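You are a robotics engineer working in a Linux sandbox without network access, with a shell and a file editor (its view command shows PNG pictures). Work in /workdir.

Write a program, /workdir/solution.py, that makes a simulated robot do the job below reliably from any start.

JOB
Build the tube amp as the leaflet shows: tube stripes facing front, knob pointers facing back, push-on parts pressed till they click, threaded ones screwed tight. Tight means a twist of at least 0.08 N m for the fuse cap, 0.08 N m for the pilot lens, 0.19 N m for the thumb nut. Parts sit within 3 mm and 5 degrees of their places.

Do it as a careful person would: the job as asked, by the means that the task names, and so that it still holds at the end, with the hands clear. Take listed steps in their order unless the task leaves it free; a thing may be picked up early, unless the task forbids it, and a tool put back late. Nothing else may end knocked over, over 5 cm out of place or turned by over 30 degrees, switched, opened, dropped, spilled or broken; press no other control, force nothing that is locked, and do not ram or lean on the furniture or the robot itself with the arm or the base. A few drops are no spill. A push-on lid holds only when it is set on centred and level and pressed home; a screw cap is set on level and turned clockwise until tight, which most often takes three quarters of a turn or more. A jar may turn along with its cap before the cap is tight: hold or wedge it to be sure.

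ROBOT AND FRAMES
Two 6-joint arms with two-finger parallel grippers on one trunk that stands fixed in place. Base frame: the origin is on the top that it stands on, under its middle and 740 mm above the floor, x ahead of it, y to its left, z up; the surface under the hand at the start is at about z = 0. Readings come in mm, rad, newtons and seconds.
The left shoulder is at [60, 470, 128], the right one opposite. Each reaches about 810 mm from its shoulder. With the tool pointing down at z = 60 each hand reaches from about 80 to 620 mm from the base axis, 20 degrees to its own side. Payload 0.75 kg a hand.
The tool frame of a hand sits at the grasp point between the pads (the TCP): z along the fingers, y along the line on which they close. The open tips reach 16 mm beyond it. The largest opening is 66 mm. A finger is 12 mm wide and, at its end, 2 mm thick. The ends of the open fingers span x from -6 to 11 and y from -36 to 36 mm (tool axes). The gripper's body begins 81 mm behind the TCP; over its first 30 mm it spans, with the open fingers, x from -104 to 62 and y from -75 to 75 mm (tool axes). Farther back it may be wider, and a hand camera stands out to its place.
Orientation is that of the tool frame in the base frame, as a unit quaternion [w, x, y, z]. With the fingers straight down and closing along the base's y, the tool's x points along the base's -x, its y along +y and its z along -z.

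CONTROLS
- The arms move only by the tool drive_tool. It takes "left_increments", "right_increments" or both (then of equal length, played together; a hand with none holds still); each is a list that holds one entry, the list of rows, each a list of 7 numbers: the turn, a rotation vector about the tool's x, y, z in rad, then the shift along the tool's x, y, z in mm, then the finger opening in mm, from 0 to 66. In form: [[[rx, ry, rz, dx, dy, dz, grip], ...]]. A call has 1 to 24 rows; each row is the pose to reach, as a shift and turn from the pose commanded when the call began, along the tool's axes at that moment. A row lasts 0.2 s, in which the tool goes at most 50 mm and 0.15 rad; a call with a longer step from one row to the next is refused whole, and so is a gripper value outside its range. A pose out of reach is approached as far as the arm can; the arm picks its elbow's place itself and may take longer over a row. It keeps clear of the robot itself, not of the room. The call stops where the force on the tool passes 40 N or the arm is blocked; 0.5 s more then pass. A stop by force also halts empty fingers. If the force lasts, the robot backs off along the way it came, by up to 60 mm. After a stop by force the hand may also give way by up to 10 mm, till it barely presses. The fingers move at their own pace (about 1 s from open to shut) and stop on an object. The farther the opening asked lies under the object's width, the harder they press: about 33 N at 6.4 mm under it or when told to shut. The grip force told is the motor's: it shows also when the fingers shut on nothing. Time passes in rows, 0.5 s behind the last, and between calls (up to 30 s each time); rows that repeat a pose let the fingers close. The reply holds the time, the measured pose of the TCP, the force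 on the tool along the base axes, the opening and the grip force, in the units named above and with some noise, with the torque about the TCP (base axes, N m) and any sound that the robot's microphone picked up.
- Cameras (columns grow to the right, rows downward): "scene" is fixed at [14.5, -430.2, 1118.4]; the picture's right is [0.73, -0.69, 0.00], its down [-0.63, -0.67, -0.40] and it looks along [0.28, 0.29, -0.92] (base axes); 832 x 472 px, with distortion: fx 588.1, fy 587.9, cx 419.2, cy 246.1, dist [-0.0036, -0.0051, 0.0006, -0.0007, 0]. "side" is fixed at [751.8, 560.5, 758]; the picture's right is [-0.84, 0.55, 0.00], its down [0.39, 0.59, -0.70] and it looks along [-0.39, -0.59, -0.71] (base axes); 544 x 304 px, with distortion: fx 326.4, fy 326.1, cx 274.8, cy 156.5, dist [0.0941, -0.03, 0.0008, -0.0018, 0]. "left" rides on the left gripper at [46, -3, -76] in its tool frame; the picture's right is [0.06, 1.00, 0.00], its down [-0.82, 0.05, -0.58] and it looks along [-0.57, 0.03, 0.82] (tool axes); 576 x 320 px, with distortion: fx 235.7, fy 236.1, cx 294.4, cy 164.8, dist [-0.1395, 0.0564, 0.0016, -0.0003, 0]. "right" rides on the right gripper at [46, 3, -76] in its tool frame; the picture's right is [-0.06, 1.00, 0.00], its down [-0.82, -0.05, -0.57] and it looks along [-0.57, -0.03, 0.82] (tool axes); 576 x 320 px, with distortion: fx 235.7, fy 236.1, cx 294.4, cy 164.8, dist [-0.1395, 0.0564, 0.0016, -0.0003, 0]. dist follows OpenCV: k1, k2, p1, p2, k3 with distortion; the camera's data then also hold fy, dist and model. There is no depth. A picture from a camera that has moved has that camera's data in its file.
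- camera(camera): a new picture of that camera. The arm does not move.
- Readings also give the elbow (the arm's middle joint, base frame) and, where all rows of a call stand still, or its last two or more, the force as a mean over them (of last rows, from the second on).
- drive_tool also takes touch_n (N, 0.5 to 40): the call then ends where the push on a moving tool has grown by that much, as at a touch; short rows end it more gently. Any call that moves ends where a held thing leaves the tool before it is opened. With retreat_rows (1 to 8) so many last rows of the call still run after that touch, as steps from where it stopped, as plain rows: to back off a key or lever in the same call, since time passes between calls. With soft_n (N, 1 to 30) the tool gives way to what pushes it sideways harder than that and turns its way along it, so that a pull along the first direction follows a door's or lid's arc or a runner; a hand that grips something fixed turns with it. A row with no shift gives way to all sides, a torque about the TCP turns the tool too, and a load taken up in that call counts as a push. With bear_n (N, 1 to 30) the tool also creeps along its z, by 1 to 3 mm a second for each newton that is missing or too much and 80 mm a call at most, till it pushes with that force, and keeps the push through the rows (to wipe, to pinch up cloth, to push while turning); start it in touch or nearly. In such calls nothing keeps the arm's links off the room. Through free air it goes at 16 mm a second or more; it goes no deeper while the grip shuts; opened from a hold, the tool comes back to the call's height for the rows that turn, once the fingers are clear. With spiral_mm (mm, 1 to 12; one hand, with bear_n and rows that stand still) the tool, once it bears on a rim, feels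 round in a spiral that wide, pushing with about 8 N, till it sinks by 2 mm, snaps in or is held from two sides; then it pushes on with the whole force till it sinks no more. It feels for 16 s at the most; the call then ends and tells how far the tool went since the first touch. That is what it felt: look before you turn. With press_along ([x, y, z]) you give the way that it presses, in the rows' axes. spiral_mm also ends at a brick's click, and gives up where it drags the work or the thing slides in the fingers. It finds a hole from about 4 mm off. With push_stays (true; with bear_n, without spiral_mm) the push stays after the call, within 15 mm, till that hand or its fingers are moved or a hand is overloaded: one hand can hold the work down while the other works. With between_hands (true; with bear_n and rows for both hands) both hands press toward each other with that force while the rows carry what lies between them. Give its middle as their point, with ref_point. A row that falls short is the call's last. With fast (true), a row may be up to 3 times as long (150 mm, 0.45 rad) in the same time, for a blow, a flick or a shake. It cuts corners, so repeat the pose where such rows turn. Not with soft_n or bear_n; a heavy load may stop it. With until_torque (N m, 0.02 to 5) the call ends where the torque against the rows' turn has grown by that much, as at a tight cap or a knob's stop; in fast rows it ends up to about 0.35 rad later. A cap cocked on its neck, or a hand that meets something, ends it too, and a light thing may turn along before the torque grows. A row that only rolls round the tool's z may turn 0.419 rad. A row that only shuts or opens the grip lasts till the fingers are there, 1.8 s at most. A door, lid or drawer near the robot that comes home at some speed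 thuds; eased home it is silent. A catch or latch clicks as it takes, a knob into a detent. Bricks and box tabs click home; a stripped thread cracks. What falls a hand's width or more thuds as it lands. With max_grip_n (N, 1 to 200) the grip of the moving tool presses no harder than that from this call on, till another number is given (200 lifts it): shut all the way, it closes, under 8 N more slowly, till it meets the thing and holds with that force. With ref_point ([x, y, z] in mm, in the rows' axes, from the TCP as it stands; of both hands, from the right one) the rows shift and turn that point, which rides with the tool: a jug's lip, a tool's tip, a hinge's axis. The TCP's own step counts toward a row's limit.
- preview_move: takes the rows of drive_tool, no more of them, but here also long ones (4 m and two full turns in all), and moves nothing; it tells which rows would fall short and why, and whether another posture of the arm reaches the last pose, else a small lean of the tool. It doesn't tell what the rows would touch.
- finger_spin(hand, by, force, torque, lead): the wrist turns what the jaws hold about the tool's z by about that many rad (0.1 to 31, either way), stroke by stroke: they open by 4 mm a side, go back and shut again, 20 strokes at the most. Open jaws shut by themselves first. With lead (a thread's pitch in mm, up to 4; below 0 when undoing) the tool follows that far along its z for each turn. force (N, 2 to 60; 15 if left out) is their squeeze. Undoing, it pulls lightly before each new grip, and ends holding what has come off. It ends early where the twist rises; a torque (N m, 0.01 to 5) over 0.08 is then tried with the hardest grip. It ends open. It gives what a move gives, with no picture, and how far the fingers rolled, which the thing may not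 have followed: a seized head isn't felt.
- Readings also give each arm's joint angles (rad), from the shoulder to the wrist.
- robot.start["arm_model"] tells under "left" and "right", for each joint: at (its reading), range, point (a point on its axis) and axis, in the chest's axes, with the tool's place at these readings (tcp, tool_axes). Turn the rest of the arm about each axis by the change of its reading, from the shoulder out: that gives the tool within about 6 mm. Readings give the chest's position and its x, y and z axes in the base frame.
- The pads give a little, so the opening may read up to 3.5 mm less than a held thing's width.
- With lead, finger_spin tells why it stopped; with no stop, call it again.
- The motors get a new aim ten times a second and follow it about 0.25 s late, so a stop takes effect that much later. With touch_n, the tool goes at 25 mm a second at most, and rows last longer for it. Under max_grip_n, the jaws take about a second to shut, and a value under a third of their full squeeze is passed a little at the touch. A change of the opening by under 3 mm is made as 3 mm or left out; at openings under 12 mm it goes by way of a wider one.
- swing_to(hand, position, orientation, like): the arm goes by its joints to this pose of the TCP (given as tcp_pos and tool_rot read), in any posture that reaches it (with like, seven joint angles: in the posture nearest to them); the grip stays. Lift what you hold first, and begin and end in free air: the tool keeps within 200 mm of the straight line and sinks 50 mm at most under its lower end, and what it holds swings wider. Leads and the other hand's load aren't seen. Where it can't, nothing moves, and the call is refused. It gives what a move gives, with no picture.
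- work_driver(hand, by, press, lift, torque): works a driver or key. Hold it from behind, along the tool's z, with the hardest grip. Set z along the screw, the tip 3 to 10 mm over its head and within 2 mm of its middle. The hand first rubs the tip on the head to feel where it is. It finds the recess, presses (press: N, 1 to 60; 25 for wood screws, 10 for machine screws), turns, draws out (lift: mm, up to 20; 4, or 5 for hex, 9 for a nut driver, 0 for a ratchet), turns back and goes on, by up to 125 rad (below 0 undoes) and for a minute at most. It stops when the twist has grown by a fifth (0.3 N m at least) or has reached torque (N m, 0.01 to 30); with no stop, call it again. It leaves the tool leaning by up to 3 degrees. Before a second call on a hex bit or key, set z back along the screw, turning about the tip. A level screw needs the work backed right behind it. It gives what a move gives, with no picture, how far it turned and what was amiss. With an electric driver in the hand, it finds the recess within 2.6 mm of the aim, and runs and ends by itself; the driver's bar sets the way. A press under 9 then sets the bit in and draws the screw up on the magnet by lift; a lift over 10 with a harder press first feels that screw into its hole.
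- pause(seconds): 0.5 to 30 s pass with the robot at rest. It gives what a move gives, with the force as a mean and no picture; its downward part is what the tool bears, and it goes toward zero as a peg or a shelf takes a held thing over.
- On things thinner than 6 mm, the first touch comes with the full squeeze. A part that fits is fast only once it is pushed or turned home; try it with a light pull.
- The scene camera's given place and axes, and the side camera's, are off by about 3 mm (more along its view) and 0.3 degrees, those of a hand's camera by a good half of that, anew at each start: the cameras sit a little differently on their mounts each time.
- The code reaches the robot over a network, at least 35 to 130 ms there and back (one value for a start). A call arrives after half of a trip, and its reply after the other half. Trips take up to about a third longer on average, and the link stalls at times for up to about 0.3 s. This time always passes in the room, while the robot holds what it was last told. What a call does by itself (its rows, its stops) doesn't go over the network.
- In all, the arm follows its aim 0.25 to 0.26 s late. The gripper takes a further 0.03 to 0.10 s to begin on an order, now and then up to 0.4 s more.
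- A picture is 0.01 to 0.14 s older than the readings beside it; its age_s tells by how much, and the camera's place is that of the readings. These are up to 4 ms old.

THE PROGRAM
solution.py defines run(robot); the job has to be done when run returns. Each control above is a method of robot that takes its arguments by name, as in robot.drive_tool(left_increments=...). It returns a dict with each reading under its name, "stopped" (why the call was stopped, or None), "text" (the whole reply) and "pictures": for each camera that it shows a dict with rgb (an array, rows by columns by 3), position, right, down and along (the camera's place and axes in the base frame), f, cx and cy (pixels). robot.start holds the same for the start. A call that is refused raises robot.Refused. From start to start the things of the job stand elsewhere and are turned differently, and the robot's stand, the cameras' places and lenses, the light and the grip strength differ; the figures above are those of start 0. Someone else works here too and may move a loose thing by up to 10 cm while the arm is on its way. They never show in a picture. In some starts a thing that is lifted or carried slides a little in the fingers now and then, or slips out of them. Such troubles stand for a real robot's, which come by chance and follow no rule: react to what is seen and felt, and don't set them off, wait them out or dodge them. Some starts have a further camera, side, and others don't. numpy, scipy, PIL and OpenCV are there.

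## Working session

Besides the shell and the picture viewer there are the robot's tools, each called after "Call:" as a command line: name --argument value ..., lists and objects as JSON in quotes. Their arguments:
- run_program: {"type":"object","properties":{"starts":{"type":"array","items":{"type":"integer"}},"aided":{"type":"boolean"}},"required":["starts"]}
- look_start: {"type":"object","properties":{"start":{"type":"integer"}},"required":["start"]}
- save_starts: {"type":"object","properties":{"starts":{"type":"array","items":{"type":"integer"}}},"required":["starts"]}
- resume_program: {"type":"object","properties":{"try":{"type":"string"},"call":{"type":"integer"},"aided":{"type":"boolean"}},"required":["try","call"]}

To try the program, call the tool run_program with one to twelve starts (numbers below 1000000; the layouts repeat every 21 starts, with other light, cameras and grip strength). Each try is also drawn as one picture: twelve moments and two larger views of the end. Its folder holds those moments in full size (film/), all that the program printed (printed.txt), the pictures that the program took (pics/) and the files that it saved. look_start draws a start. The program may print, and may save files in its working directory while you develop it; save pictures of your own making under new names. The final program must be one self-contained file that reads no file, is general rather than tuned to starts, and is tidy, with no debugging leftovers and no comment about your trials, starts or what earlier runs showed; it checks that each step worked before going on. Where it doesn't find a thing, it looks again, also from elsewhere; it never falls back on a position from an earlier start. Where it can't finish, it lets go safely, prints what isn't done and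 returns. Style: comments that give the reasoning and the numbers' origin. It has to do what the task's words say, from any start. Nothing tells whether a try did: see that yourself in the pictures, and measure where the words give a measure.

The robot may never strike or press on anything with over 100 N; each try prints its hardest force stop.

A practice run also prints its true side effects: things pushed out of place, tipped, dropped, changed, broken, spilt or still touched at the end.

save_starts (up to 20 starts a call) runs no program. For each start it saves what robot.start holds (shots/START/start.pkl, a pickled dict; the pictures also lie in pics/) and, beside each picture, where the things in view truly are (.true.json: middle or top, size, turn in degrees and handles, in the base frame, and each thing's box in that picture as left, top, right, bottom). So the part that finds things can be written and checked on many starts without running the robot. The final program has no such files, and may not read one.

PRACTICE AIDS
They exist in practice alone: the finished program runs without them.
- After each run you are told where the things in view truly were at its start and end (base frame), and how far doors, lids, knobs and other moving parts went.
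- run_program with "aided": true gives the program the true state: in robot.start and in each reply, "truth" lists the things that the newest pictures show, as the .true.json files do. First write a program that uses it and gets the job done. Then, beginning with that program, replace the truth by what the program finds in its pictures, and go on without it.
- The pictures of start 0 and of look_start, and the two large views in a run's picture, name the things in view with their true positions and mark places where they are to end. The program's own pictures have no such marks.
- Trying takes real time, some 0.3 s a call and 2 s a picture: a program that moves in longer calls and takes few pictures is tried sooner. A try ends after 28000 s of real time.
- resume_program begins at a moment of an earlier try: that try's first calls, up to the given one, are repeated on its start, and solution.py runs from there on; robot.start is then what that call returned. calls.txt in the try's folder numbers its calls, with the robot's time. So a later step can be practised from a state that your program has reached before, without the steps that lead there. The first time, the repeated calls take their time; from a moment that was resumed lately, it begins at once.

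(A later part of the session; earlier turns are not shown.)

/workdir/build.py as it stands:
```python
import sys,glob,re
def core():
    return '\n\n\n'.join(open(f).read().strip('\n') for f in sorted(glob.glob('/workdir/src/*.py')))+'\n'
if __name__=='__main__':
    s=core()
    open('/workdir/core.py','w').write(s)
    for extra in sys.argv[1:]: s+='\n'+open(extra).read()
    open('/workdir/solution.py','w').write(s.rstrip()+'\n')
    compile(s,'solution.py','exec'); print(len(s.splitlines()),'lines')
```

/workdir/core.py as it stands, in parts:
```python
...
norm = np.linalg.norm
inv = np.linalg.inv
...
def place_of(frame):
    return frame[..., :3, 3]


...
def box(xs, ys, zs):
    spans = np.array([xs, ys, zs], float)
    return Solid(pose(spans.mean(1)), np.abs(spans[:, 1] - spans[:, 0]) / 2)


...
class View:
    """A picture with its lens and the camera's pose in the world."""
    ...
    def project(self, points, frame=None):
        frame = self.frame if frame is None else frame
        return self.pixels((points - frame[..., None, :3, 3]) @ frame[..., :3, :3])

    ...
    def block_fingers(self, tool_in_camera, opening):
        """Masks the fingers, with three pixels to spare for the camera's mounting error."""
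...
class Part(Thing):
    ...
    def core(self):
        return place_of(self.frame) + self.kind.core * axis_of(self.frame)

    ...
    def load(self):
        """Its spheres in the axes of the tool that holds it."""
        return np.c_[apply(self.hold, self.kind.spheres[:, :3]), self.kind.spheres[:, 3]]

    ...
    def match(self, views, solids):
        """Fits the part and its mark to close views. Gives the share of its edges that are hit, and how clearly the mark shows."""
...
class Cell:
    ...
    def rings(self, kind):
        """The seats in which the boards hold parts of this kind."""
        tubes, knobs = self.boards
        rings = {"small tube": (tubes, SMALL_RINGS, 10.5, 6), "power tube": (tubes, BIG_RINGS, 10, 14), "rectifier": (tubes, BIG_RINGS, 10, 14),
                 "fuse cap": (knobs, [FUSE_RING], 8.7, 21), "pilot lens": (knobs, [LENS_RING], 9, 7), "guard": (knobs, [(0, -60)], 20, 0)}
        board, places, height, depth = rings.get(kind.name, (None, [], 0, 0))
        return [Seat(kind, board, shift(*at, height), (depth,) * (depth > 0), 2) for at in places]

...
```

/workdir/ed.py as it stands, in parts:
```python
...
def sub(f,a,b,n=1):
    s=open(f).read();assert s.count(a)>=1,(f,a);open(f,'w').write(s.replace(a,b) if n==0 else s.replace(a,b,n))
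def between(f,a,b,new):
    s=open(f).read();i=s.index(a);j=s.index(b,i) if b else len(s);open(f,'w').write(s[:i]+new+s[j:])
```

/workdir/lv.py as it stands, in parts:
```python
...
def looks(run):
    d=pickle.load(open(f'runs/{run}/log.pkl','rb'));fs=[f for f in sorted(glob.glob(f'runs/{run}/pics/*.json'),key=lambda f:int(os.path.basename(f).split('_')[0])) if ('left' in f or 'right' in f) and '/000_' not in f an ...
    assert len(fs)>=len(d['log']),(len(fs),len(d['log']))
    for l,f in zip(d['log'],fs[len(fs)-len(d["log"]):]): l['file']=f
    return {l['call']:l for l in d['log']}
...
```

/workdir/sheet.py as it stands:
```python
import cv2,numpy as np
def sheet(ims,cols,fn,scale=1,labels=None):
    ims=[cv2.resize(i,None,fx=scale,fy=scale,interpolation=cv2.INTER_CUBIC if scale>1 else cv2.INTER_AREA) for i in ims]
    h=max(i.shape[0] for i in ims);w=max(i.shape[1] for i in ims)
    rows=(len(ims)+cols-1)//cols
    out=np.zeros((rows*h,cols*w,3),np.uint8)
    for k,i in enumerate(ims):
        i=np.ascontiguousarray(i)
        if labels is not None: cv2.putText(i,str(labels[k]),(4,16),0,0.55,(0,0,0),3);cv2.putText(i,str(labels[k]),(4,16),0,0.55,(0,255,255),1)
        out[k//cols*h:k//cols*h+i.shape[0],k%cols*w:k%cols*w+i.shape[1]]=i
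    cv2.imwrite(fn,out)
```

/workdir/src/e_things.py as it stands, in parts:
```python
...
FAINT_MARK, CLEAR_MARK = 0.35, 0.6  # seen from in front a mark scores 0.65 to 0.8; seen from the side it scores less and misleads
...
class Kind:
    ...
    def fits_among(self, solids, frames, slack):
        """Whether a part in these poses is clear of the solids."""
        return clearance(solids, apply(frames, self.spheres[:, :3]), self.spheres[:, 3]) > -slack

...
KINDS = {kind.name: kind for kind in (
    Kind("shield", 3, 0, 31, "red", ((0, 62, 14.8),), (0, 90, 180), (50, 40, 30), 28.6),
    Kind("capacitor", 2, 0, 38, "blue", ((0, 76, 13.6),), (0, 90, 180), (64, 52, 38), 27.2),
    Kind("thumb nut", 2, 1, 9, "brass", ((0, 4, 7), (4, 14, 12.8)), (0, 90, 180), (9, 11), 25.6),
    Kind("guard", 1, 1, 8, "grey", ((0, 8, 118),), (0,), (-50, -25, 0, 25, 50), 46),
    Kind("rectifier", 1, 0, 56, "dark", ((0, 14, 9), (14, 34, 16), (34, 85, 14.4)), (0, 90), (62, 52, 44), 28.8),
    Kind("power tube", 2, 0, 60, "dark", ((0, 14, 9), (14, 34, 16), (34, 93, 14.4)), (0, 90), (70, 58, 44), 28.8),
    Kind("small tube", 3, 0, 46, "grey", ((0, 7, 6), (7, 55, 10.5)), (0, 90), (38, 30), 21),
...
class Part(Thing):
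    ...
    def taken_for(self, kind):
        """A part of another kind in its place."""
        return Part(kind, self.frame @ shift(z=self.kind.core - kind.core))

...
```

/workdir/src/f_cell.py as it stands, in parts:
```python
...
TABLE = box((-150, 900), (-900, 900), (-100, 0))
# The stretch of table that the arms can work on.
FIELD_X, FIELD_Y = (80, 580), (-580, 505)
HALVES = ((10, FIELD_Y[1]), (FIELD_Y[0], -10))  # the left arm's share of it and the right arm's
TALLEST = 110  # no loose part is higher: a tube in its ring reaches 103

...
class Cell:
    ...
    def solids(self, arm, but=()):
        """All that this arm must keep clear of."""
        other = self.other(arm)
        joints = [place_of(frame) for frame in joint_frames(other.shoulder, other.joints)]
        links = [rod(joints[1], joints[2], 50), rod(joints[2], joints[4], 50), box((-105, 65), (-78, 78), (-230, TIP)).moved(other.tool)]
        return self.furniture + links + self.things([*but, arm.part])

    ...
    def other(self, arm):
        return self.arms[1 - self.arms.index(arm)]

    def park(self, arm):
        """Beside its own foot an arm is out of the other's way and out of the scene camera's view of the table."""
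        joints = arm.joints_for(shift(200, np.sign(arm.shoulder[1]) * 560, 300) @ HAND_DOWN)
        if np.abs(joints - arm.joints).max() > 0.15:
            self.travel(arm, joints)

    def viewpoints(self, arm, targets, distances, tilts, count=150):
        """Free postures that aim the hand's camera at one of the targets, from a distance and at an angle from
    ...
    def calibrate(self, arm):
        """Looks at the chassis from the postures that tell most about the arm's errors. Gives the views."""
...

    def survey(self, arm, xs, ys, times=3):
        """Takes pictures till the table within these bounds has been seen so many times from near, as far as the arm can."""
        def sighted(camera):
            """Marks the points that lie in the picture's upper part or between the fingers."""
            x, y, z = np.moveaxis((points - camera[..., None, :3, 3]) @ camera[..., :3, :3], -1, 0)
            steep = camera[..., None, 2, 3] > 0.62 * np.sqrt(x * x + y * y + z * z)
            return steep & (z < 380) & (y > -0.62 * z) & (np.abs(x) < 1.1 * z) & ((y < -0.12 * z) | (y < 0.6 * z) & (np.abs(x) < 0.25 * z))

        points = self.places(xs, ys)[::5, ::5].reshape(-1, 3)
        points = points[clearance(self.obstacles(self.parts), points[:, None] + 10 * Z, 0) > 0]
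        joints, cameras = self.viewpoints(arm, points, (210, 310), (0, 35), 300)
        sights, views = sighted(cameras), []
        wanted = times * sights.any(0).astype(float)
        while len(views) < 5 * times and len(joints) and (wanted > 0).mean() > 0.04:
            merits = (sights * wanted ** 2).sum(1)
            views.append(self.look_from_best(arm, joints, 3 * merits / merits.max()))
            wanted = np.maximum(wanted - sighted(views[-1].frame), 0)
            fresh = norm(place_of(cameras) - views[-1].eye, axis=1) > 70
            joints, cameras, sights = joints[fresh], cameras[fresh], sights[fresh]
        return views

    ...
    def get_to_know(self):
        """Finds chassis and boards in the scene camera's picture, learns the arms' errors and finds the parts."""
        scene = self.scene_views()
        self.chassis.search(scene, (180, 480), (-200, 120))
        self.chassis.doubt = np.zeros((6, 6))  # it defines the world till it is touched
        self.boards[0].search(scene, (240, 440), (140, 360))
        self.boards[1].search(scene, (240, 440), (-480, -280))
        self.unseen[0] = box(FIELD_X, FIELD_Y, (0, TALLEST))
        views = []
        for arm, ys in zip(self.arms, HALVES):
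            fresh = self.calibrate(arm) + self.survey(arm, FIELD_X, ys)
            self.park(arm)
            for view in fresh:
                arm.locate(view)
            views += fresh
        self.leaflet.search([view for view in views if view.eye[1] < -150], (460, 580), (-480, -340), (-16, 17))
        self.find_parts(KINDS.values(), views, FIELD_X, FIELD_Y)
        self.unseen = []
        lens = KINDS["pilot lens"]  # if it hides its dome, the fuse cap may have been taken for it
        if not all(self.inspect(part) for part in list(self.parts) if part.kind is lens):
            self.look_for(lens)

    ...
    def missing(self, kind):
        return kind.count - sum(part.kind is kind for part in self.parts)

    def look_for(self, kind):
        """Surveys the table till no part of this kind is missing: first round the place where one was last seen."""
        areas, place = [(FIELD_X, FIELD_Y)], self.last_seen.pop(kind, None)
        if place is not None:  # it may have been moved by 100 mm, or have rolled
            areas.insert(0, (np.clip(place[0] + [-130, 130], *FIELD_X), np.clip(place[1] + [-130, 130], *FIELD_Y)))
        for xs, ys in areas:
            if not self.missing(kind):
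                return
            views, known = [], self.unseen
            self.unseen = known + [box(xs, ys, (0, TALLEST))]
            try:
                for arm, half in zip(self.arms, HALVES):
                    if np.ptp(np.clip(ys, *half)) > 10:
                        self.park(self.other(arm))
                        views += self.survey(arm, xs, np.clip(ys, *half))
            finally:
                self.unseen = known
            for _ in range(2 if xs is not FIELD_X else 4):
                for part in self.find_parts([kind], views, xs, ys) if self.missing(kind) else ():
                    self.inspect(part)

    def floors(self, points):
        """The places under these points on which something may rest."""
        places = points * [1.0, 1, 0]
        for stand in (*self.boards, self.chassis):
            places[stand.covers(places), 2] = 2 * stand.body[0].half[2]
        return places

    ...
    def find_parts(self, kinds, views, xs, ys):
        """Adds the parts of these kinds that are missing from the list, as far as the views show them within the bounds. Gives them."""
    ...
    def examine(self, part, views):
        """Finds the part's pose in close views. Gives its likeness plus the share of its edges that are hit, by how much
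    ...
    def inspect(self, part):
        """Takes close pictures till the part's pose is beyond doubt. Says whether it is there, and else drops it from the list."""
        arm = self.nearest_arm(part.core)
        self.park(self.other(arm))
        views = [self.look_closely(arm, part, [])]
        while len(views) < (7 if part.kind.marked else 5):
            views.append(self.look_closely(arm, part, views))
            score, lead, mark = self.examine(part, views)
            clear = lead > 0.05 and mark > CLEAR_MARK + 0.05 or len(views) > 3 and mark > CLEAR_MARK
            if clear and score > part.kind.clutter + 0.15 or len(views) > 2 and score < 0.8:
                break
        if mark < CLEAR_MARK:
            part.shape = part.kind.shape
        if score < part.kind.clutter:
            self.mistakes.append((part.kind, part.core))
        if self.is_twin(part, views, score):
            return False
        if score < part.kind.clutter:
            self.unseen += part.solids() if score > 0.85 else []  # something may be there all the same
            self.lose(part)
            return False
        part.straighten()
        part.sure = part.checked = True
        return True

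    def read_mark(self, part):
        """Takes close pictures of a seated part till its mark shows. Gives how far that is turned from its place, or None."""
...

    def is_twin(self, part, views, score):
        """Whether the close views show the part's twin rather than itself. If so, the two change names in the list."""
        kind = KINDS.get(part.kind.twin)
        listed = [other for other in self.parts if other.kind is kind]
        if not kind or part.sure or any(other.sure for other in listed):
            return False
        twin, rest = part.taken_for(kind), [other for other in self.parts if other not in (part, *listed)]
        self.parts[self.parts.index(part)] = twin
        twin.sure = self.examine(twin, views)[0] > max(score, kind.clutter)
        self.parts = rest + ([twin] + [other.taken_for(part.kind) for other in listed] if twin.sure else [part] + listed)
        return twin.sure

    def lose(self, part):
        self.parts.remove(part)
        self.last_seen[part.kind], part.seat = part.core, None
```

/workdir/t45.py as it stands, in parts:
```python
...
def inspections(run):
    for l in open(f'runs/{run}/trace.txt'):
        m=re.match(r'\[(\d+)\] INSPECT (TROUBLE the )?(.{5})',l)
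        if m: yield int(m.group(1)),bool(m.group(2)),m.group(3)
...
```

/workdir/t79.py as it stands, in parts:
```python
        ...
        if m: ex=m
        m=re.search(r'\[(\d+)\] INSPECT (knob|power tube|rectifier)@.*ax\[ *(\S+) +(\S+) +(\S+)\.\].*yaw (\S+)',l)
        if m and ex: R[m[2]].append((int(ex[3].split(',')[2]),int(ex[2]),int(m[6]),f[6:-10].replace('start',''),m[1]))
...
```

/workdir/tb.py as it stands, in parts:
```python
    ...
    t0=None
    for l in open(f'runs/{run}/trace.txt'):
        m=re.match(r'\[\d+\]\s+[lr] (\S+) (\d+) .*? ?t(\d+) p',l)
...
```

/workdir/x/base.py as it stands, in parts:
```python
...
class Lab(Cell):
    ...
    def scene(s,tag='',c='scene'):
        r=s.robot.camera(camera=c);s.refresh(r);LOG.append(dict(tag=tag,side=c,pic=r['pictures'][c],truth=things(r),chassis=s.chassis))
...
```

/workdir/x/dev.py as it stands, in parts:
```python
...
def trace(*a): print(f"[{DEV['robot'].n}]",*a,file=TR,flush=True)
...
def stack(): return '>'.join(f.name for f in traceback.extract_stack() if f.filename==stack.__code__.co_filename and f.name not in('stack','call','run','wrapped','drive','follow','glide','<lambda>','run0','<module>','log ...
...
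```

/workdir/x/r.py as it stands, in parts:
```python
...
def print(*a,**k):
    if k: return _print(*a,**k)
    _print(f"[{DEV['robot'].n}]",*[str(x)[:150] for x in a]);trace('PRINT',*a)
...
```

View /workdir/v/a.png

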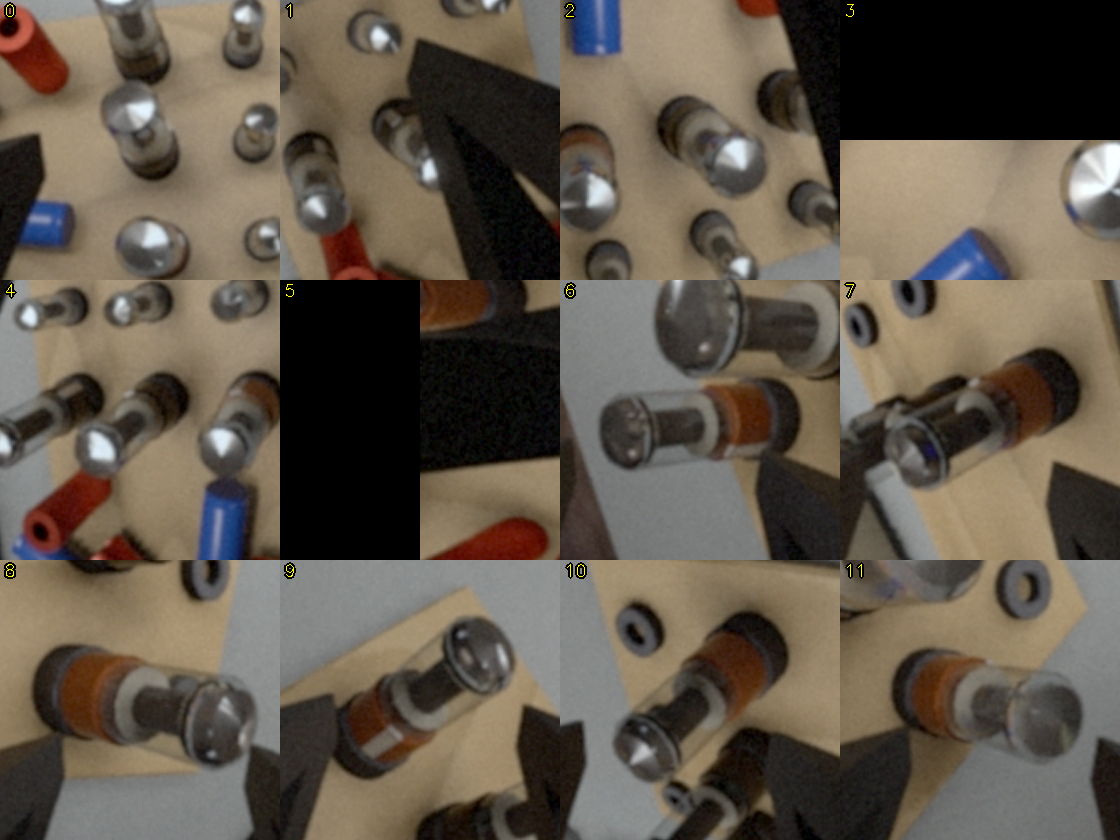

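```bash
cd /workdir && python3 lv.py 044_start219 0 306 310 313 318
```

```text
(no output)
```

View /workdir/v/a.png

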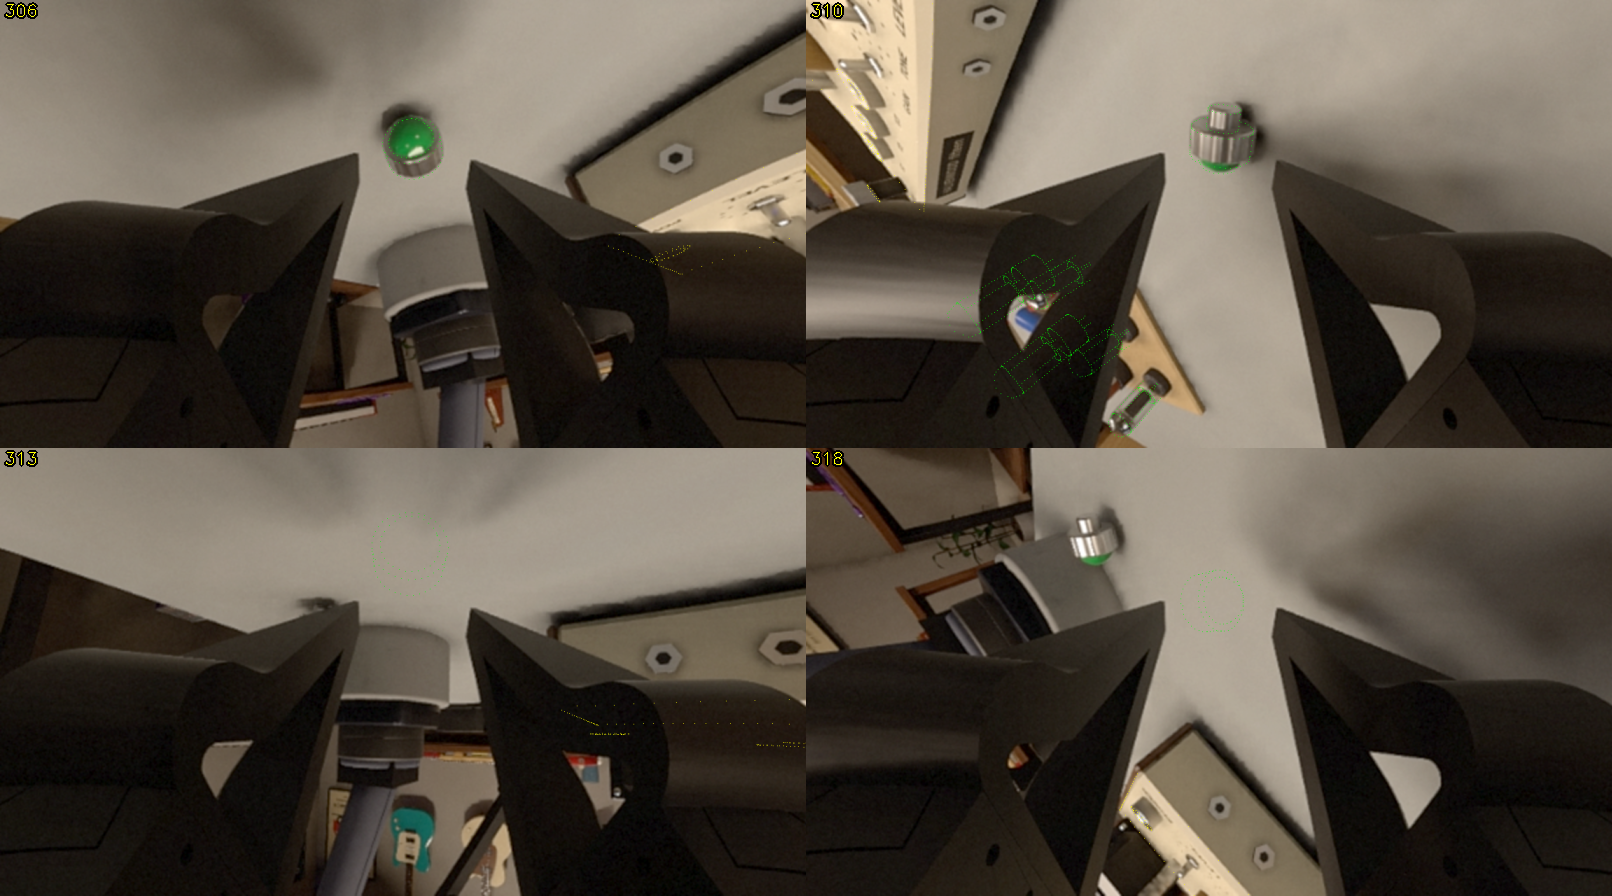

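```bash
cd /workdir && python3 - <<'E'
from lv import *
ims=[]
for run in ('044_start219','044_start210','044_start216','044_start230'):
    fs=sorted(glob.glob(f'runs/{run}/pics/*scene.json'));f=fs[0] if '000_' not in fs[0] or len(fs)==1 else fs[1]
    pic=json.load(open(f));pic['rgb']=np.array(Image.open(f[:-4]+'png').convert('RGB'));v=View(pic)
    xs=np.arange(900,-250,-2.5);ys=np.arange(900,-900,-2.5);P=np.stack(np.meshgrid(ys,xs),-1)[...,::-1];P=np.dstack([P,0*P[...,0]])
    uv=v.project(P).astype(np.float32);im=cv2.remap(pic['rgb'][...,::-1].copy(),uv[...,0],uv[...,1],cv2.INTER_LINEAR)
    for x in range(-200,901,100): im[int((900-x)/2.5)%len(xs),::4]=(0,255,255) if x else (0,0,255)
    for y in range(-800,801,100): im[::4,int((900-y)/2.5)]=(0,255,255) if y else (0,0,255)
    ims.append(im)
sheet(ims,2,'v/a.png',1,['']*4)
E
```

```text
(no output)
```

View /workdir/v/a.png

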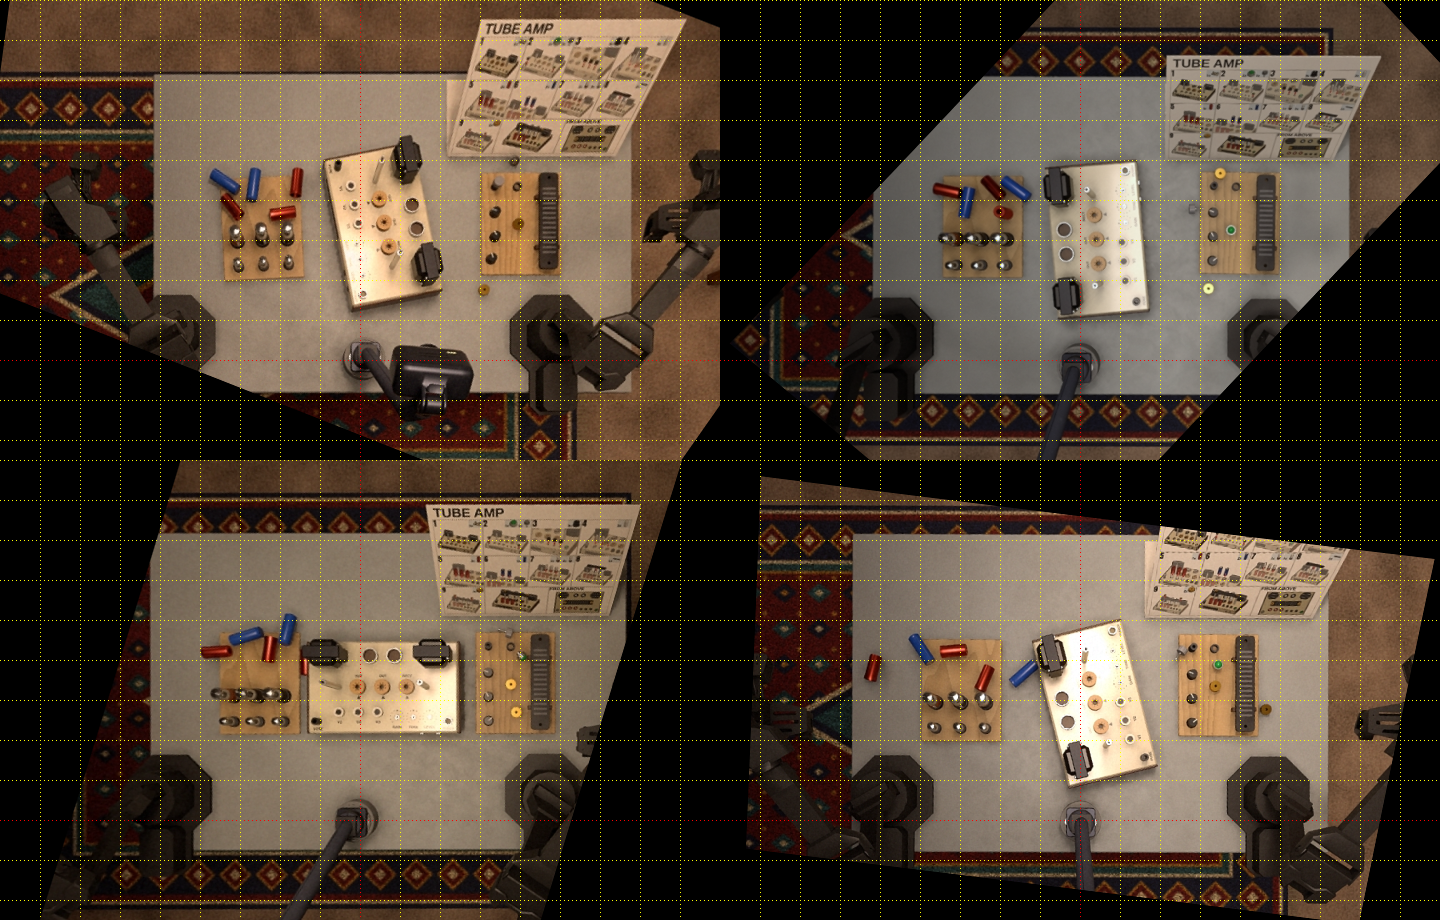

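```bash
cd /workdir && cat > /tmp/e.py <<'E'
import sys
sys.path.insert(0,'/workdir')
from ed import *
f='src/f_cell.py'
sub(f,'''# The stretch of table that the arms can work on.
FIELD_X, FIELD_Y = (80, 580), (-580, 505)
HALVES = ((10, FIELD_Y[1]), (FIELD_Y[0], -10))  # the left arm's share of it and the right arm's
''','''# The table's top as the scene camera shows it, and the stretch of it on which the arms work well.
TOP_X, TOP_Y = (-70, 700), (-665, 560)
FIELD_X, FIELD_Y = (80, 580), (-580, 505)
HALVES = ((10, np.inf), (-np.inf, -10))  # the left arm's share of y and the right arm's
''')
between(f,'    def survey(self','        def sighted','''    def survey(self, arm, xs, ys, earlier=()):
        """Takes pictures till the table within these bounds has been seen three times from near, as far as the arm can."""
''')
sub(f,'''        joints, cameras = self.viewpoints(arm, points, (210, 310), (0, 35), 300)
        sights, views = sighted(cameras), []
        wanted = times * sights.any(0).astype(float)
        while len(views) < 5 * times and len(joints) and (wanted > 0).mean() > 0.04:
''','''        joints, cameras = self.viewpoints(arm, points, (210, 310), (0, 35), 300)
        sights, views = sighted(cameras), []
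        wanted = np.maximum(3 * sights.any(0) - sum(sighted(view.frame) for view in earlier), 0)
        while len(views) < 15 and len(joints) and (wanted > 0).mean() > 0.04 and (sights * wanted).any():
''')
sub(f,'''        for arm, ys in zip(self.arms, HALVES):
            fresh = self.calibrate(arm) + self.survey(arm, FIELD_X, ys)
''','''        for arm, half in zip(self.arms, HALVES):
            fresh = self.calibrate(arm) + self.survey(arm, FIELD_X, np.clip(FIELD_Y, *half))
''')
between(f,'    def look_for(self','    def floors','''    def look_for(self, kind):
        """Surveys ever more of the table till no part of this kind is missing: first round the place where one was last seen."""
        areas, views, place = [(FIELD_X, FIELD_Y), (TOP_X, TOP_Y)], [], self.last_seen.get(kind)
        if place is not None:  # it may have been moved by 100 mm, or have rolled
            areas.insert(0, (np.clip(place[0] + [-130, 130], *TOP_X), np.clip(place[1] + [-130, 130], *TOP_Y)))
        for xs, ys in areas:
            known = self.unseen
            self.unseen = known + [box(xs, ys, (0, TALLEST))]
            try:
                for arm, half in zip(self.arms, HALVES):
                    if np.ptp(np.clip(ys, *half)) > 10:
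                        self.park(self.other(arm))
                        views += self.survey(arm, xs, np.clip(ys, *half), views)
            finally:
                self.unseen = known
            for _ in range(3):
                for part in self.find_parts([kind], views, xs, ys):
                    self.inspect(part)
                if not self.missing(kind):
                    return
        for part in list(self.parts):  # it may be listed as something else
            if not part.sure and part in self.parts:
                self.inspect(part)

''')
sub(f,'''        if mark < CLEAR_MARK:
            part.shape = part.kind.shape
        if score < part.kind.clutter:
            self.mistakes.append((part.kind, part.core))
        if self.is_twin(part, views, score):
            return False
        if score < part.kind.clutter:
            self.unseen += part.solids() if score > 0.85 else []  # something may be there all the same
            self.lose(part)
            return False
''','''        if mark < CLEAR_MARK:
            part.shape = part.kind.shape
        if score < part.kind.clutter:
            self.mistakes.append((part.kind, part.core))
        if self.is_twin(part, views, score):
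            return False
        if score < part.kind.clutter:
            self.unseen += part.solids() if score > 0.85 else []  # something may be there all the same
            self.lose(part)
            return False
        if self.is_neighbour(part, views, score):
            self.mistakes.append((part.kind, part.core))
            self.lose(part)
            return False
''')
between(f,'    def is_twin(self',None,'''    def is_twin(self, part, views, score):
        """Whether the close views show the part's twin rather than itself. If so, it changes names with one of that kind."""
        kind = KINDS.get(part.kind.twin)
        if not kind or part.sure or sum(other.sure for other in self.parts if other.kind is kind) == kind.count:
            return False
        twin, index = part.taken_for(kind), self.parts.index(part)
        self.parts[index] = twin
        twin.sure = self.examine(twin, views)[0] > max(score, kind.clutter)
        if not twin.sure:
            self.parts[index] = part
        elif self.missing(kind) < 0:
            index = next(i for i, other in enumerate(self.parts) if other.kind is kind and not other.sure)
            self.parts[index] = self.parts[index].taken_for(part.kind)
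        return twin.sure

    def is_neighbour(self, part, views, score):
        """Whether another listed part fills its place and fits the close views better."""
        def in_way(other):
            return not other.seat and not part.kind.fits_among(other.solids(), part.frame, 4)

        listed = self.parts
        self.parts = [other for other in listed if other is not part]  # or it would hide the other one
        better = not part.sure and any(in_way(other) and self.examine(other, views)[0] > score and in_way(other) for other in self.parts)
        self.parts = listed
        return better

    def lose(self, part):
        self.parts.remove(part)
        part.seat = None
        if part.sure or part.kind not in self.last_seen:
            self.last_seen[part.kind] = part.core
''')
sub('src/e_things.py','(0, 90), (62, 52, 44), 28.8),','(0, 90), (62, 52, 44), 28.8, twin="power tube"),')
sub('src/e_things.py','(0, 90), (70, 58, 44), 28.8),','(0, 90), (70, 58, 44), 28.8, twin="rectifier"),')
E
python3 /tmp/e.py; python3 build.py; grep -n "last_seen" src/*.py; cat dv.py | head -30; cat fake.py; ls runs | tail -40 | tr '\n' ' '
```

```text
2335 lines
src/f_cell.py:32:        self.last_seen = {}  # by kind, where a missing part last was
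src/f_cell.py:265:        areas, views, place = [(FIELD_X, FIELD_Y), (TOP_X, TOP_Y)], [], self.last_seen.get(kind)
src/f_cell.py:453:        if part.sure or part.kind not in self.last_seen:
src/f_cell.py:454:            self.last_seen[part.kind] = part.core
src/i_job.py:162:            if cell.missing(kind) and (kind is seat.kind or kind in cell.last_seen):
# offline drawing helpers
from core import *
import pickle,time,glob,sys,re
from sheet import sheet
np.set_printoptions(precision=2,suppress=True,linewidth=170)
def _u(): pass
def canvas(v,k=2,g=.7): return cv2.resize((255*(v.rgb[...,::-1]/255)**g).astype(np.uint8),None,fx=k,fy=k,interpolation=cv2.INTER_CUBIC)
def mark(im,v,P,c=(0,255,0),k=2,r=1):
    for u in v.project(np.atleast_2d(P)[:,:3]):
        if r: cv2.circle(im,tuple(((u+.5)*k-.5).round().astype(int)),r,c,-1)
        else:
            x,y=((u+.5)*k-.5).round().astype(int)
            if 0<=y<im.shape[0] and 0<=x<im.shape[1]: im[y,x]=c
def wire(s):
    h=s.half
    if s.round: P=np.vstack([ring(0,0,z,h[0],0,40)[:,:3] for z in(-h[2],h[2])])
    else:
        P=[]
        for a in range(3):
            for sg in itertools.product((-1,1),repeat=2):
                t=np.linspace(-1,1,int(h[a]/1.5)+2);P.append(np.insert(np.tile(sg,(len(t),1)).astype(float),a,t,1)*h)
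        P=np.vstack(P)
    return apply(s.frame,P)
def crop(im,v,P,half,k=2):
    u=(v.project(np.atleast_2d(P))[0]*k).astype(int);h=int(half*k)
    return np.pad(im,((h,h),(h,h),(0,0)))[max(u[1],0):max(u[1],0)+2*h,max(u[0],0):max(u[0],0)+2*h]
def readpose(l,h):
    q=l[h+'_tool_rot'];return pose(l[h+'_tcp_pos'],Rotation.from_quat([*q[1:],q[0]]).as_matrix())
# kinematic dry run of the whole job on surveyed layouts: catches crashes, reach and route failures
import sys,time,pickle,traceback,core
from core import *
import sv2
class Fake:
    class Refused(Exception): pass
    def __init__(s,n,c):
        s.start=pickle.load(open(f'shots/{n}/start.pkl','rb'));s.n=0;s.pics=0;s.rows=0;s.r=dict(s.start);s.cmd={};s.strokes=0
    def sync(s,a):
        q=s.cmd[a.side]+SAG;q=q-np.clip(q-s.q[a.side],-FRICTION,FRICTION);s.q[a.side]=q;T=joint_frames(a.shoulder,q)[-1]
        s.r[a.side+'_tcp_pos']=place_of(T);x=Rotation.from_matrix(T[:3,:3]).as_quat();s.r[a.side+'_tool_rot']=[x[3],*x[:3]]
    def drive_tool(s,**k):
        s.n+=1;h='left' if 'left_increments' in k else 'right';a=s.job.cell.arms[h=='right'];R=np.array(k[h+'_increments'][0]);s.rows+=len(R);assert 1<=len(R)<=24
        P=np.concatenate([[np.eye(4)],pose(R[:,3:6],rotation(R[:,:3]))]);d=twist_between(P[:-1],P[1:]);assert norm(d[:,:3],axis=1).max()<=.15 and norm(d[:,3:],axis=1).max()<=50
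        s.cmd[h]=solve_joints(a.shoulder,joint_frames(a.shoulder,s.cmd[h])[-1]@P[-1]);assert np.isfinite(s.cmd[h]).all()
        fr=[f.name for f in traceback.extract_stack()];s.r['stopped']=None;s.r['text']=''
        if 'stroke' in fr and 'until_torque' in k:
            s.strokes+=1
            if s.strokes>4: s.r["stopped"]="torque";s.cmd[h]=s.q[h]
        if 'press_on_top' in fr and 'press' in fr: s.r['text']='heard: snap'
        elif 'press' in fr: pass
        elif not(k.get('until_torque') and s.r['stopped']): s.sync(a)
        s.r[h+'_width']=R[-1,6] if R[-1,6]>0 else s.kind.width-1
        return dict(s.r)
    def pause(s,seconds): return dict(s.r)
    def camera(s,camera):
        s.pics+=1;p=dict(s.start['pictures'][camera])
        if camera!='scene':
            a=s.job.cell.arms[camera=='right'];T=joint_frames(a.shoulder,s.q[camera])[-1]@a.nominal_mount;p.update(position=place_of(T),right=T[:3,0],down=T[:3,1],along=T[:3,2])
        return dict(pictures={camera:p},text="")
def fake(n):
    c,_,c.parts=sv2.load(f'035_start{n}',False);n%=21;[setattr(p,'seat',None) or setattr(p,'shape',p.kind.shape) for p in c.parts];r=Fake(n,c);j=Job(r);r.job=j;e=j.cell;e.unseen=[];e.parts=c.parts
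    for a,b in zip(e.arms,c.arms): a.errors=b.errors;a.doubt=a.doubt*1e-4
    for a,b in zip((e.chassis,*e.boards,e.leaflet),(c.chassis,*c.boards,c.leaflet)): a.frame=b.frame;a.doubt=spread(.1,.3)
    r.cmd={a.side:a.command for a in e.arms};r.q={a.side:a.joints for a in e.arms};return j,r
core.fit=lambda view,shape,prior,cov,solids=():Fit(prior,np.eye(6),100,.9)
core.seek=lambda kind,views,places,weights,solids,sockets,guesses,random:[(.7,g) for g in guesses]
def fm(p,views,solids):
    if not p.__dict__.get('spun'): p.spun=True;p.frame=p.frame@turn(Z,np.random.uniform(0,7))
    p.shape=Marked(p.kind.shape);return .7
Part.find_mark=fm
if __name__=='__main__':
  for n in map(int,sys.argv[1:]):
    j,r=fake(n);t=time.process_time();out=[]
    for i,s in enumerate(j.seats):
        r.kind=s.kind;r.strokes=0;j.cell.ear.clicks=0
        try: j.fill(s)
        except Trouble as e:
            out.append(f'{i}:{e} [{">".join(f.name for f in traceback.extract_tb(e.__traceback__)[2:])}]')
            for a in j.cell.arms:
                if a.part: p=a.part;a.part=p.hold=None;p.frame=s.frame;p.seat=s
    print(n,f'{time.process_time()-t:.0f}s calls {r.n} rows {r.rows} pics {r.pics}',*out,sep='\n   ',flush=True)
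038_start155 038_start158 038_start162 038_start163 038_start165 038_start166 039_start168 039_start169 039_start170 039_start171 039_start172 039_start173 039_start174 039_start177 040_start178 040_start180 040_start181 040_start182 040_start185 040_start188 040_start191 040_start192 041_start0 042_start181 043_start193 043_start194 043_start196 043_start197 043_start199 043_start202 043_start209 043_start212 044_start210 044_start211 044_start213 044_start216 044_start217 044_start219 044_start221 044_start230 
```

```bash
cd /workdir && cat > /tmp/e.py <<'E'
import sys
sys.path.insert(0,'/workdir')
from ed import *
f='src/f_cell.py'
sub(f,'''        for xs, ys in areas:
            known = self.unseen
''','''        for xs, ys in areas:
            if not self.missing(kind):
                break
            known = self.unseen
''')
sub(f,'''                for part in self.find_parts([kind], views, xs, ys):
                    self.inspect(part)
                if not self.missing(kind):
                    return
        for part in list(self.parts):  # it may be listed as something else
            if not part.sure and part in self.parts:
                self.inspect(part)
''','''                for part in self.find_parts([kind], views, xs, ys) if views and self.missing(kind) else ():
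                    self.inspect(part)
        for part in list(self.parts):  # it may be listed as something else
            if self.missing(kind) and not part.sure and part in self.parts:
                self.inspect(part)
        if not self.missing(kind):
            self.last_seen.pop(kind, None)
''')
E
python3 /tmp/e.py; python3 build.py; cat > t106.py <<'E'
# twin discrimination for the big tubes on logged inspections
from lv import *
import fake as F, core, importlib
importlib.reload(core)
from core import *
class R:
    class Refused(Exception): pass
    def __init__(s): s.start=pickle.load(open('shots/0/start.pkl','rb'))
def cell_of(l):
    c=Cell(R());c.unseen=[]
    for s,(f,d) in zip((c.chassis,*c.boards,c.leaflet),l['stands']): s.frame,s.doubt=f,d
    c.parts=[]
    for d in l['parts']:
        p=Part(KINDS[d['kind']],d['frame']);p.doubt=d['doubt'].copy();p.sure=d['sure'];c.parts.append(p)
        if d['seat'] is not None: p.seat=c.seats[d['seat']];p.seat.part=p;p.seat.fast=True
    return c
def vw(l):
    pic=json.load(open(l['file']));pic['rgb']=np.array(Image.open(l['file'][:-4]+'png').convert('RGB'));v=View(pic)
    v.frame=l['frame'];v.doubt=l['vdoubt'];v.rgb=pic['rgb'];v.block_fingers(inv(l['frame'])@l['tool'],l['width']);return v
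def inspections(run,pat):
    L=looks(run);keys=sorted(L);n=0
    for line in open(f'runs/{run}/trace.txt'):
        m=re.match(r'\[(\d+)\] EXAMINE (.*) v(\d+)',line)
        if m: n=int(m[3])
        m=re.match(r'\[(\d+)\] INSPECT (TROUBLE the )?('+pat+r')@\[(.*?)\]',line)
        if m:
            i=keys.index(int(m[1]));ls=[L[k] for k in keys[i-n+1:i+1]];yield int(m[1]),m[3],np.array(m[4].split(),float),ls
if __name__=='__main__':
  for run in sys.argv[1:]:
    out=[]
    for call,name,at,ls in inspections(run,'power tube|rectifier'):
        c=cell_of(ls[-1]);p=min([p for p in c.parts if p.kind.name==name],key=lambda p:norm(p.core-at))
        if p.sure: continue
        V=[vw(l) for l in ls];s=c.examine(p,V)[0];t=p.taken_for(KINDS[p.kind.twin]);c.parts[c.parts.index(p)]=t;s2=c.examine(t,V)[0]
        out.append(f'{name[0]} v{len(V)} {s:.2f}/{s2:.2f}')
    print(run,*out,sep='  ',flush=True)
E
sed -i 's/^import fake as F, core, importlib$//; s/^importlib.reload(core)$//' t106.py
R=($(ls runs | grep -E "^0(38|39|40|43|44)_")); (python3 t106.py ${R[@]:0:19} > /tmp/o1 2>&1 &) ; python3 t106.py ${R[@]:19} > /tmp/o2 2>&1; sleep 20; cat /tmp/o1 /tmp/o2
```

```text
2337 lines
038_start151
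038_start154  r v3 1.38/1.05  p v2 1.36/0.86  p v2 1.38/1.08
038_start155  r v2 1.39/1.09  p v2 1.40/1.10  p v2 1.41/1.04
038_start158  p v3 1.32/0.96  r v2 1.23/1.04  p v2 1.32/0.85
038_start162  p v2 1.31/1.04  p v2 1.34/0.99  r v4 1.30/1.00
038_start163  p v3 1.42/1.08  p v2 1.36/1.07  r v2 1.33/0.96
038_start165  p v2 1.39/1.09  r v3 1.39/1.11  p v2 1.40/1.09
038_start166  p v2 1.31/0.93  r v5 1.38/1.06  p v3 1.37/0.95
039_start168  r v4 1.31/1.04  p v3 1.27/0.90  p v2 1.21/1.01
039_start169  p v2 1.36/1.01  p v2 1.31/1.04  r v3 1.32/0.96
039_start170  r v2 1.30/1.04  p v2 1.30/0.99  p v7 1.08/0.85
039_start171  p v2 1.40/1.10  p v2 1.39/1.08  r v3 1.39/1.12
039_start172  p v2 1.23/1.00  p v2 1.25/1.04  r v7 1.15/0.78
039_start173  p v2 1.45/1.11  r v2 1.44/1.09  p v2 1.41/1.11
039_start174  p v2 1.40/1.08  p v3 1.49/1.10  r v3 1.44/1.04
039_start177  p v2 1.27/1.01  r v3 1.32/1.08  p v2 1.38/1.07
040_start178  r v2 1.39/1.13  p v2 1.43/1.03  p v2 1.46/1.08
040_start180  r v2 1.19/-0.05  p v7 1.06/0.91  p v2 1.28/0.96
040_start181  p v2 1.36/1.06  p v3 1.38/1.08  r v5 1.36/1.06
040_start182  r v5 1.34/0.98  p v2 1.41/1.11  p v2 1.40/1.06
040_start185  p v2 1.29/0.99  p v2 1.39/0.93  r v4 1.40/1.02
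040_start188  p v2 1.50/1.08  p v4 1.47/1.05  r v2 1.34/1.04
040_start191  p v3 1.15/0.89  r v2 1.17/1.02
040_start192  r v4 1.31/0.96  p v2 1.32/1.10  p v3 1.32/1.10
043_start193  p v2 1.38/1.08  p v2 1.42/1.12  r v7 1.30/0.91
043_start194  r v2 1.27/0.88  p v2 1.26/1.00  p v2 1.22/0.98
043_start196  r v2 1.34/0.96  p v2 1.38/1.07  p v2 1.42/1.00
043_start197  r v2 1.36/1.01  p v2 1.37/1.06  p v2 1.46/1.11
043_start199  p v2 1.37/1.09  r v2 1.35/1.04  p v2 1.41/1.06
043_start202  p v2 1.42/1.16  p v2 1.38/1.03  r v2 1.32/1.08
043_start209  r v7 1.20/0.91  p v7 1.24/0.90  p v2 1.26/0.91
043_start212  p v2 1.27/1.04  r v2 1.32/1.04  p v3 1.13/0.75
044_start210  p v2 1.23/0.96  p v7 0.81/1.09  p v3 1.17/1.04  r v3 0.78/1.03  p v3 0.67/0.69  p v3 0.69/0.61  p v3 0.65/0.61  p v3 0.69/0.75  p v3 0.60/0.57  p v3 0.58/0.63  p v3 0.69/0.56  p v3 0.38/0.38  p v3 0.54/0.70  p v3 0.63/0.67  p v3 0.79/0.78  p v3 0.72/0.77  p v3 0.71/0.61  p v3 0.71/0.69  p v3 0.68/0.59
044_start211  r v2 1.33/0.96  p v2 1.34/1.02  p v2 1.28/1.02
044_start213  r v2 1.32/1.08  p v2 1.38/1.09  p v2 1.39/0.87
044_start216  p v2 1.42/1.07  p v2 1.39/1.15  r v7 1.30/1.09
044_start217  r v2 1.33/1.13  p v2 1.39/1.14  p v2 1.37/0.92
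044_start219
044_start221  r v2 1.32/1.06  p v2 1.27/0.96  p v2 1.35/1.05
044_start230  p v4 1.28/1.01  p v3 1.26/0.93  r v3 1.29/1.01
```

```bash
cd /workdir && cat > t107.py <<'E'
from t106 import *
import core
for call,name,at,ls in inspections('044_start210','power tube|rectifier'):
    if call>1400: break
    c=cell_of(ls[0]);p=min([p for p in c.parts if p.kind.name==name],key=lambda p:norm(p.core-at))
    if p.sure and call>850: continue
    V=[vw(l) for l in ls];out=[]
    for seed in range(3):
        c=cell_of(ls[0]);c.random=np.random.default_rng(seed);p=min([p for p in c.parts if p.kind.name==name],key=lambda p:norm(p.core-at))
        for n in range(2,len(V)+1): s=c.examine(p,V[:n])[0]
        t=p.taken_for(KINDS[p.kind.twin]);c.parts[c.parts.index(p)]=t;s2=c.examine(t,V)[0];a=t.core;s3=c.examine(t,V)[0]
        out.append(f'{s:.2f}/{s2:.2f}/{s3:.2f} {p.core.round()}{a.round()}')
    print(call,name,len(V),at,[place_of(s.frame).round() for s in c.rings(p.kind) if norm(place_of(s.frame)[:2]-at[:2])<30],*out,sep='\n   ',flush=True)
E
python3 t107.py
```

```text
477
   power tube
   2
   [301. 244.  70.]
   [array([302., 245.,  10.])]
   1.25/0.97/0.95 [302. 244.  69.][302. 244.  66.]
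   1.23/0.96/0.98 [301. 244.  70.][302. 244.  66.]
   1.24/0.96/0.99 [301. 244.  70.][302. 244.  66.]
584
   power tube
   7
   [303. 309.  62.]
   [array([303., 307.,  10.])]
   1.02/1.22/1.26 [303. 308.  69.][302. 308.  66.]
   1.05/1.25/1.24 [303. 309.  69.][302. 308.  66.]
   0.90/1.26/1.25 [303. 309.  69.][302. 308.  66.]
799
   power tube
   7
   [302. 311.  61.]
   [array([303., 307.,  10.])]
   1.07/1.25/1.27 [302. 311.  61.][302. 308.  66.]
   1.05/1.25/1.27 [301. 310.  62.][302. 308.  66.]
   1.03/1.25/1.27 [301. 310.  63.][302. 308.  66.]
841
   power tube
   7
   [301. 308.  62.]
   [array([302., 308.,  10.])]
   1.02/1.27/1.29 [301. 309.  66.][301. 309.  66.]
   0.86/1.26/1.25 [301. 310.  70.][301. 309.  66.]
   1.04/1.25/1.26 [300. 309.  69.][301. 309.  66.]
1344
   power tube
   3
   [291. 192.  69.]
   [array([290., 193.,  10.])]
   1.29/1.03/1.06 [291. 192.  68.][290. 192.  64.]
   1.32/0.98/1.01 [291. 192.  69.][291. 192.  65.]
   0.67/0.81/1.01 [281. 196.  75.][290. 194.  70.]
1365
   rectifier
   3
   [295. 182.  62.]
   [array([290., 193.,  10.])]
   0.94/1.00/0.71 [291. 193.  65.][297. 177.  63.]
   0.73/0.99/1.22 [299. 199.  57.][291. 193.  70.]
   0.51/0.69/0.58 [292. 190.  73.][293. 188.  77.]
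```

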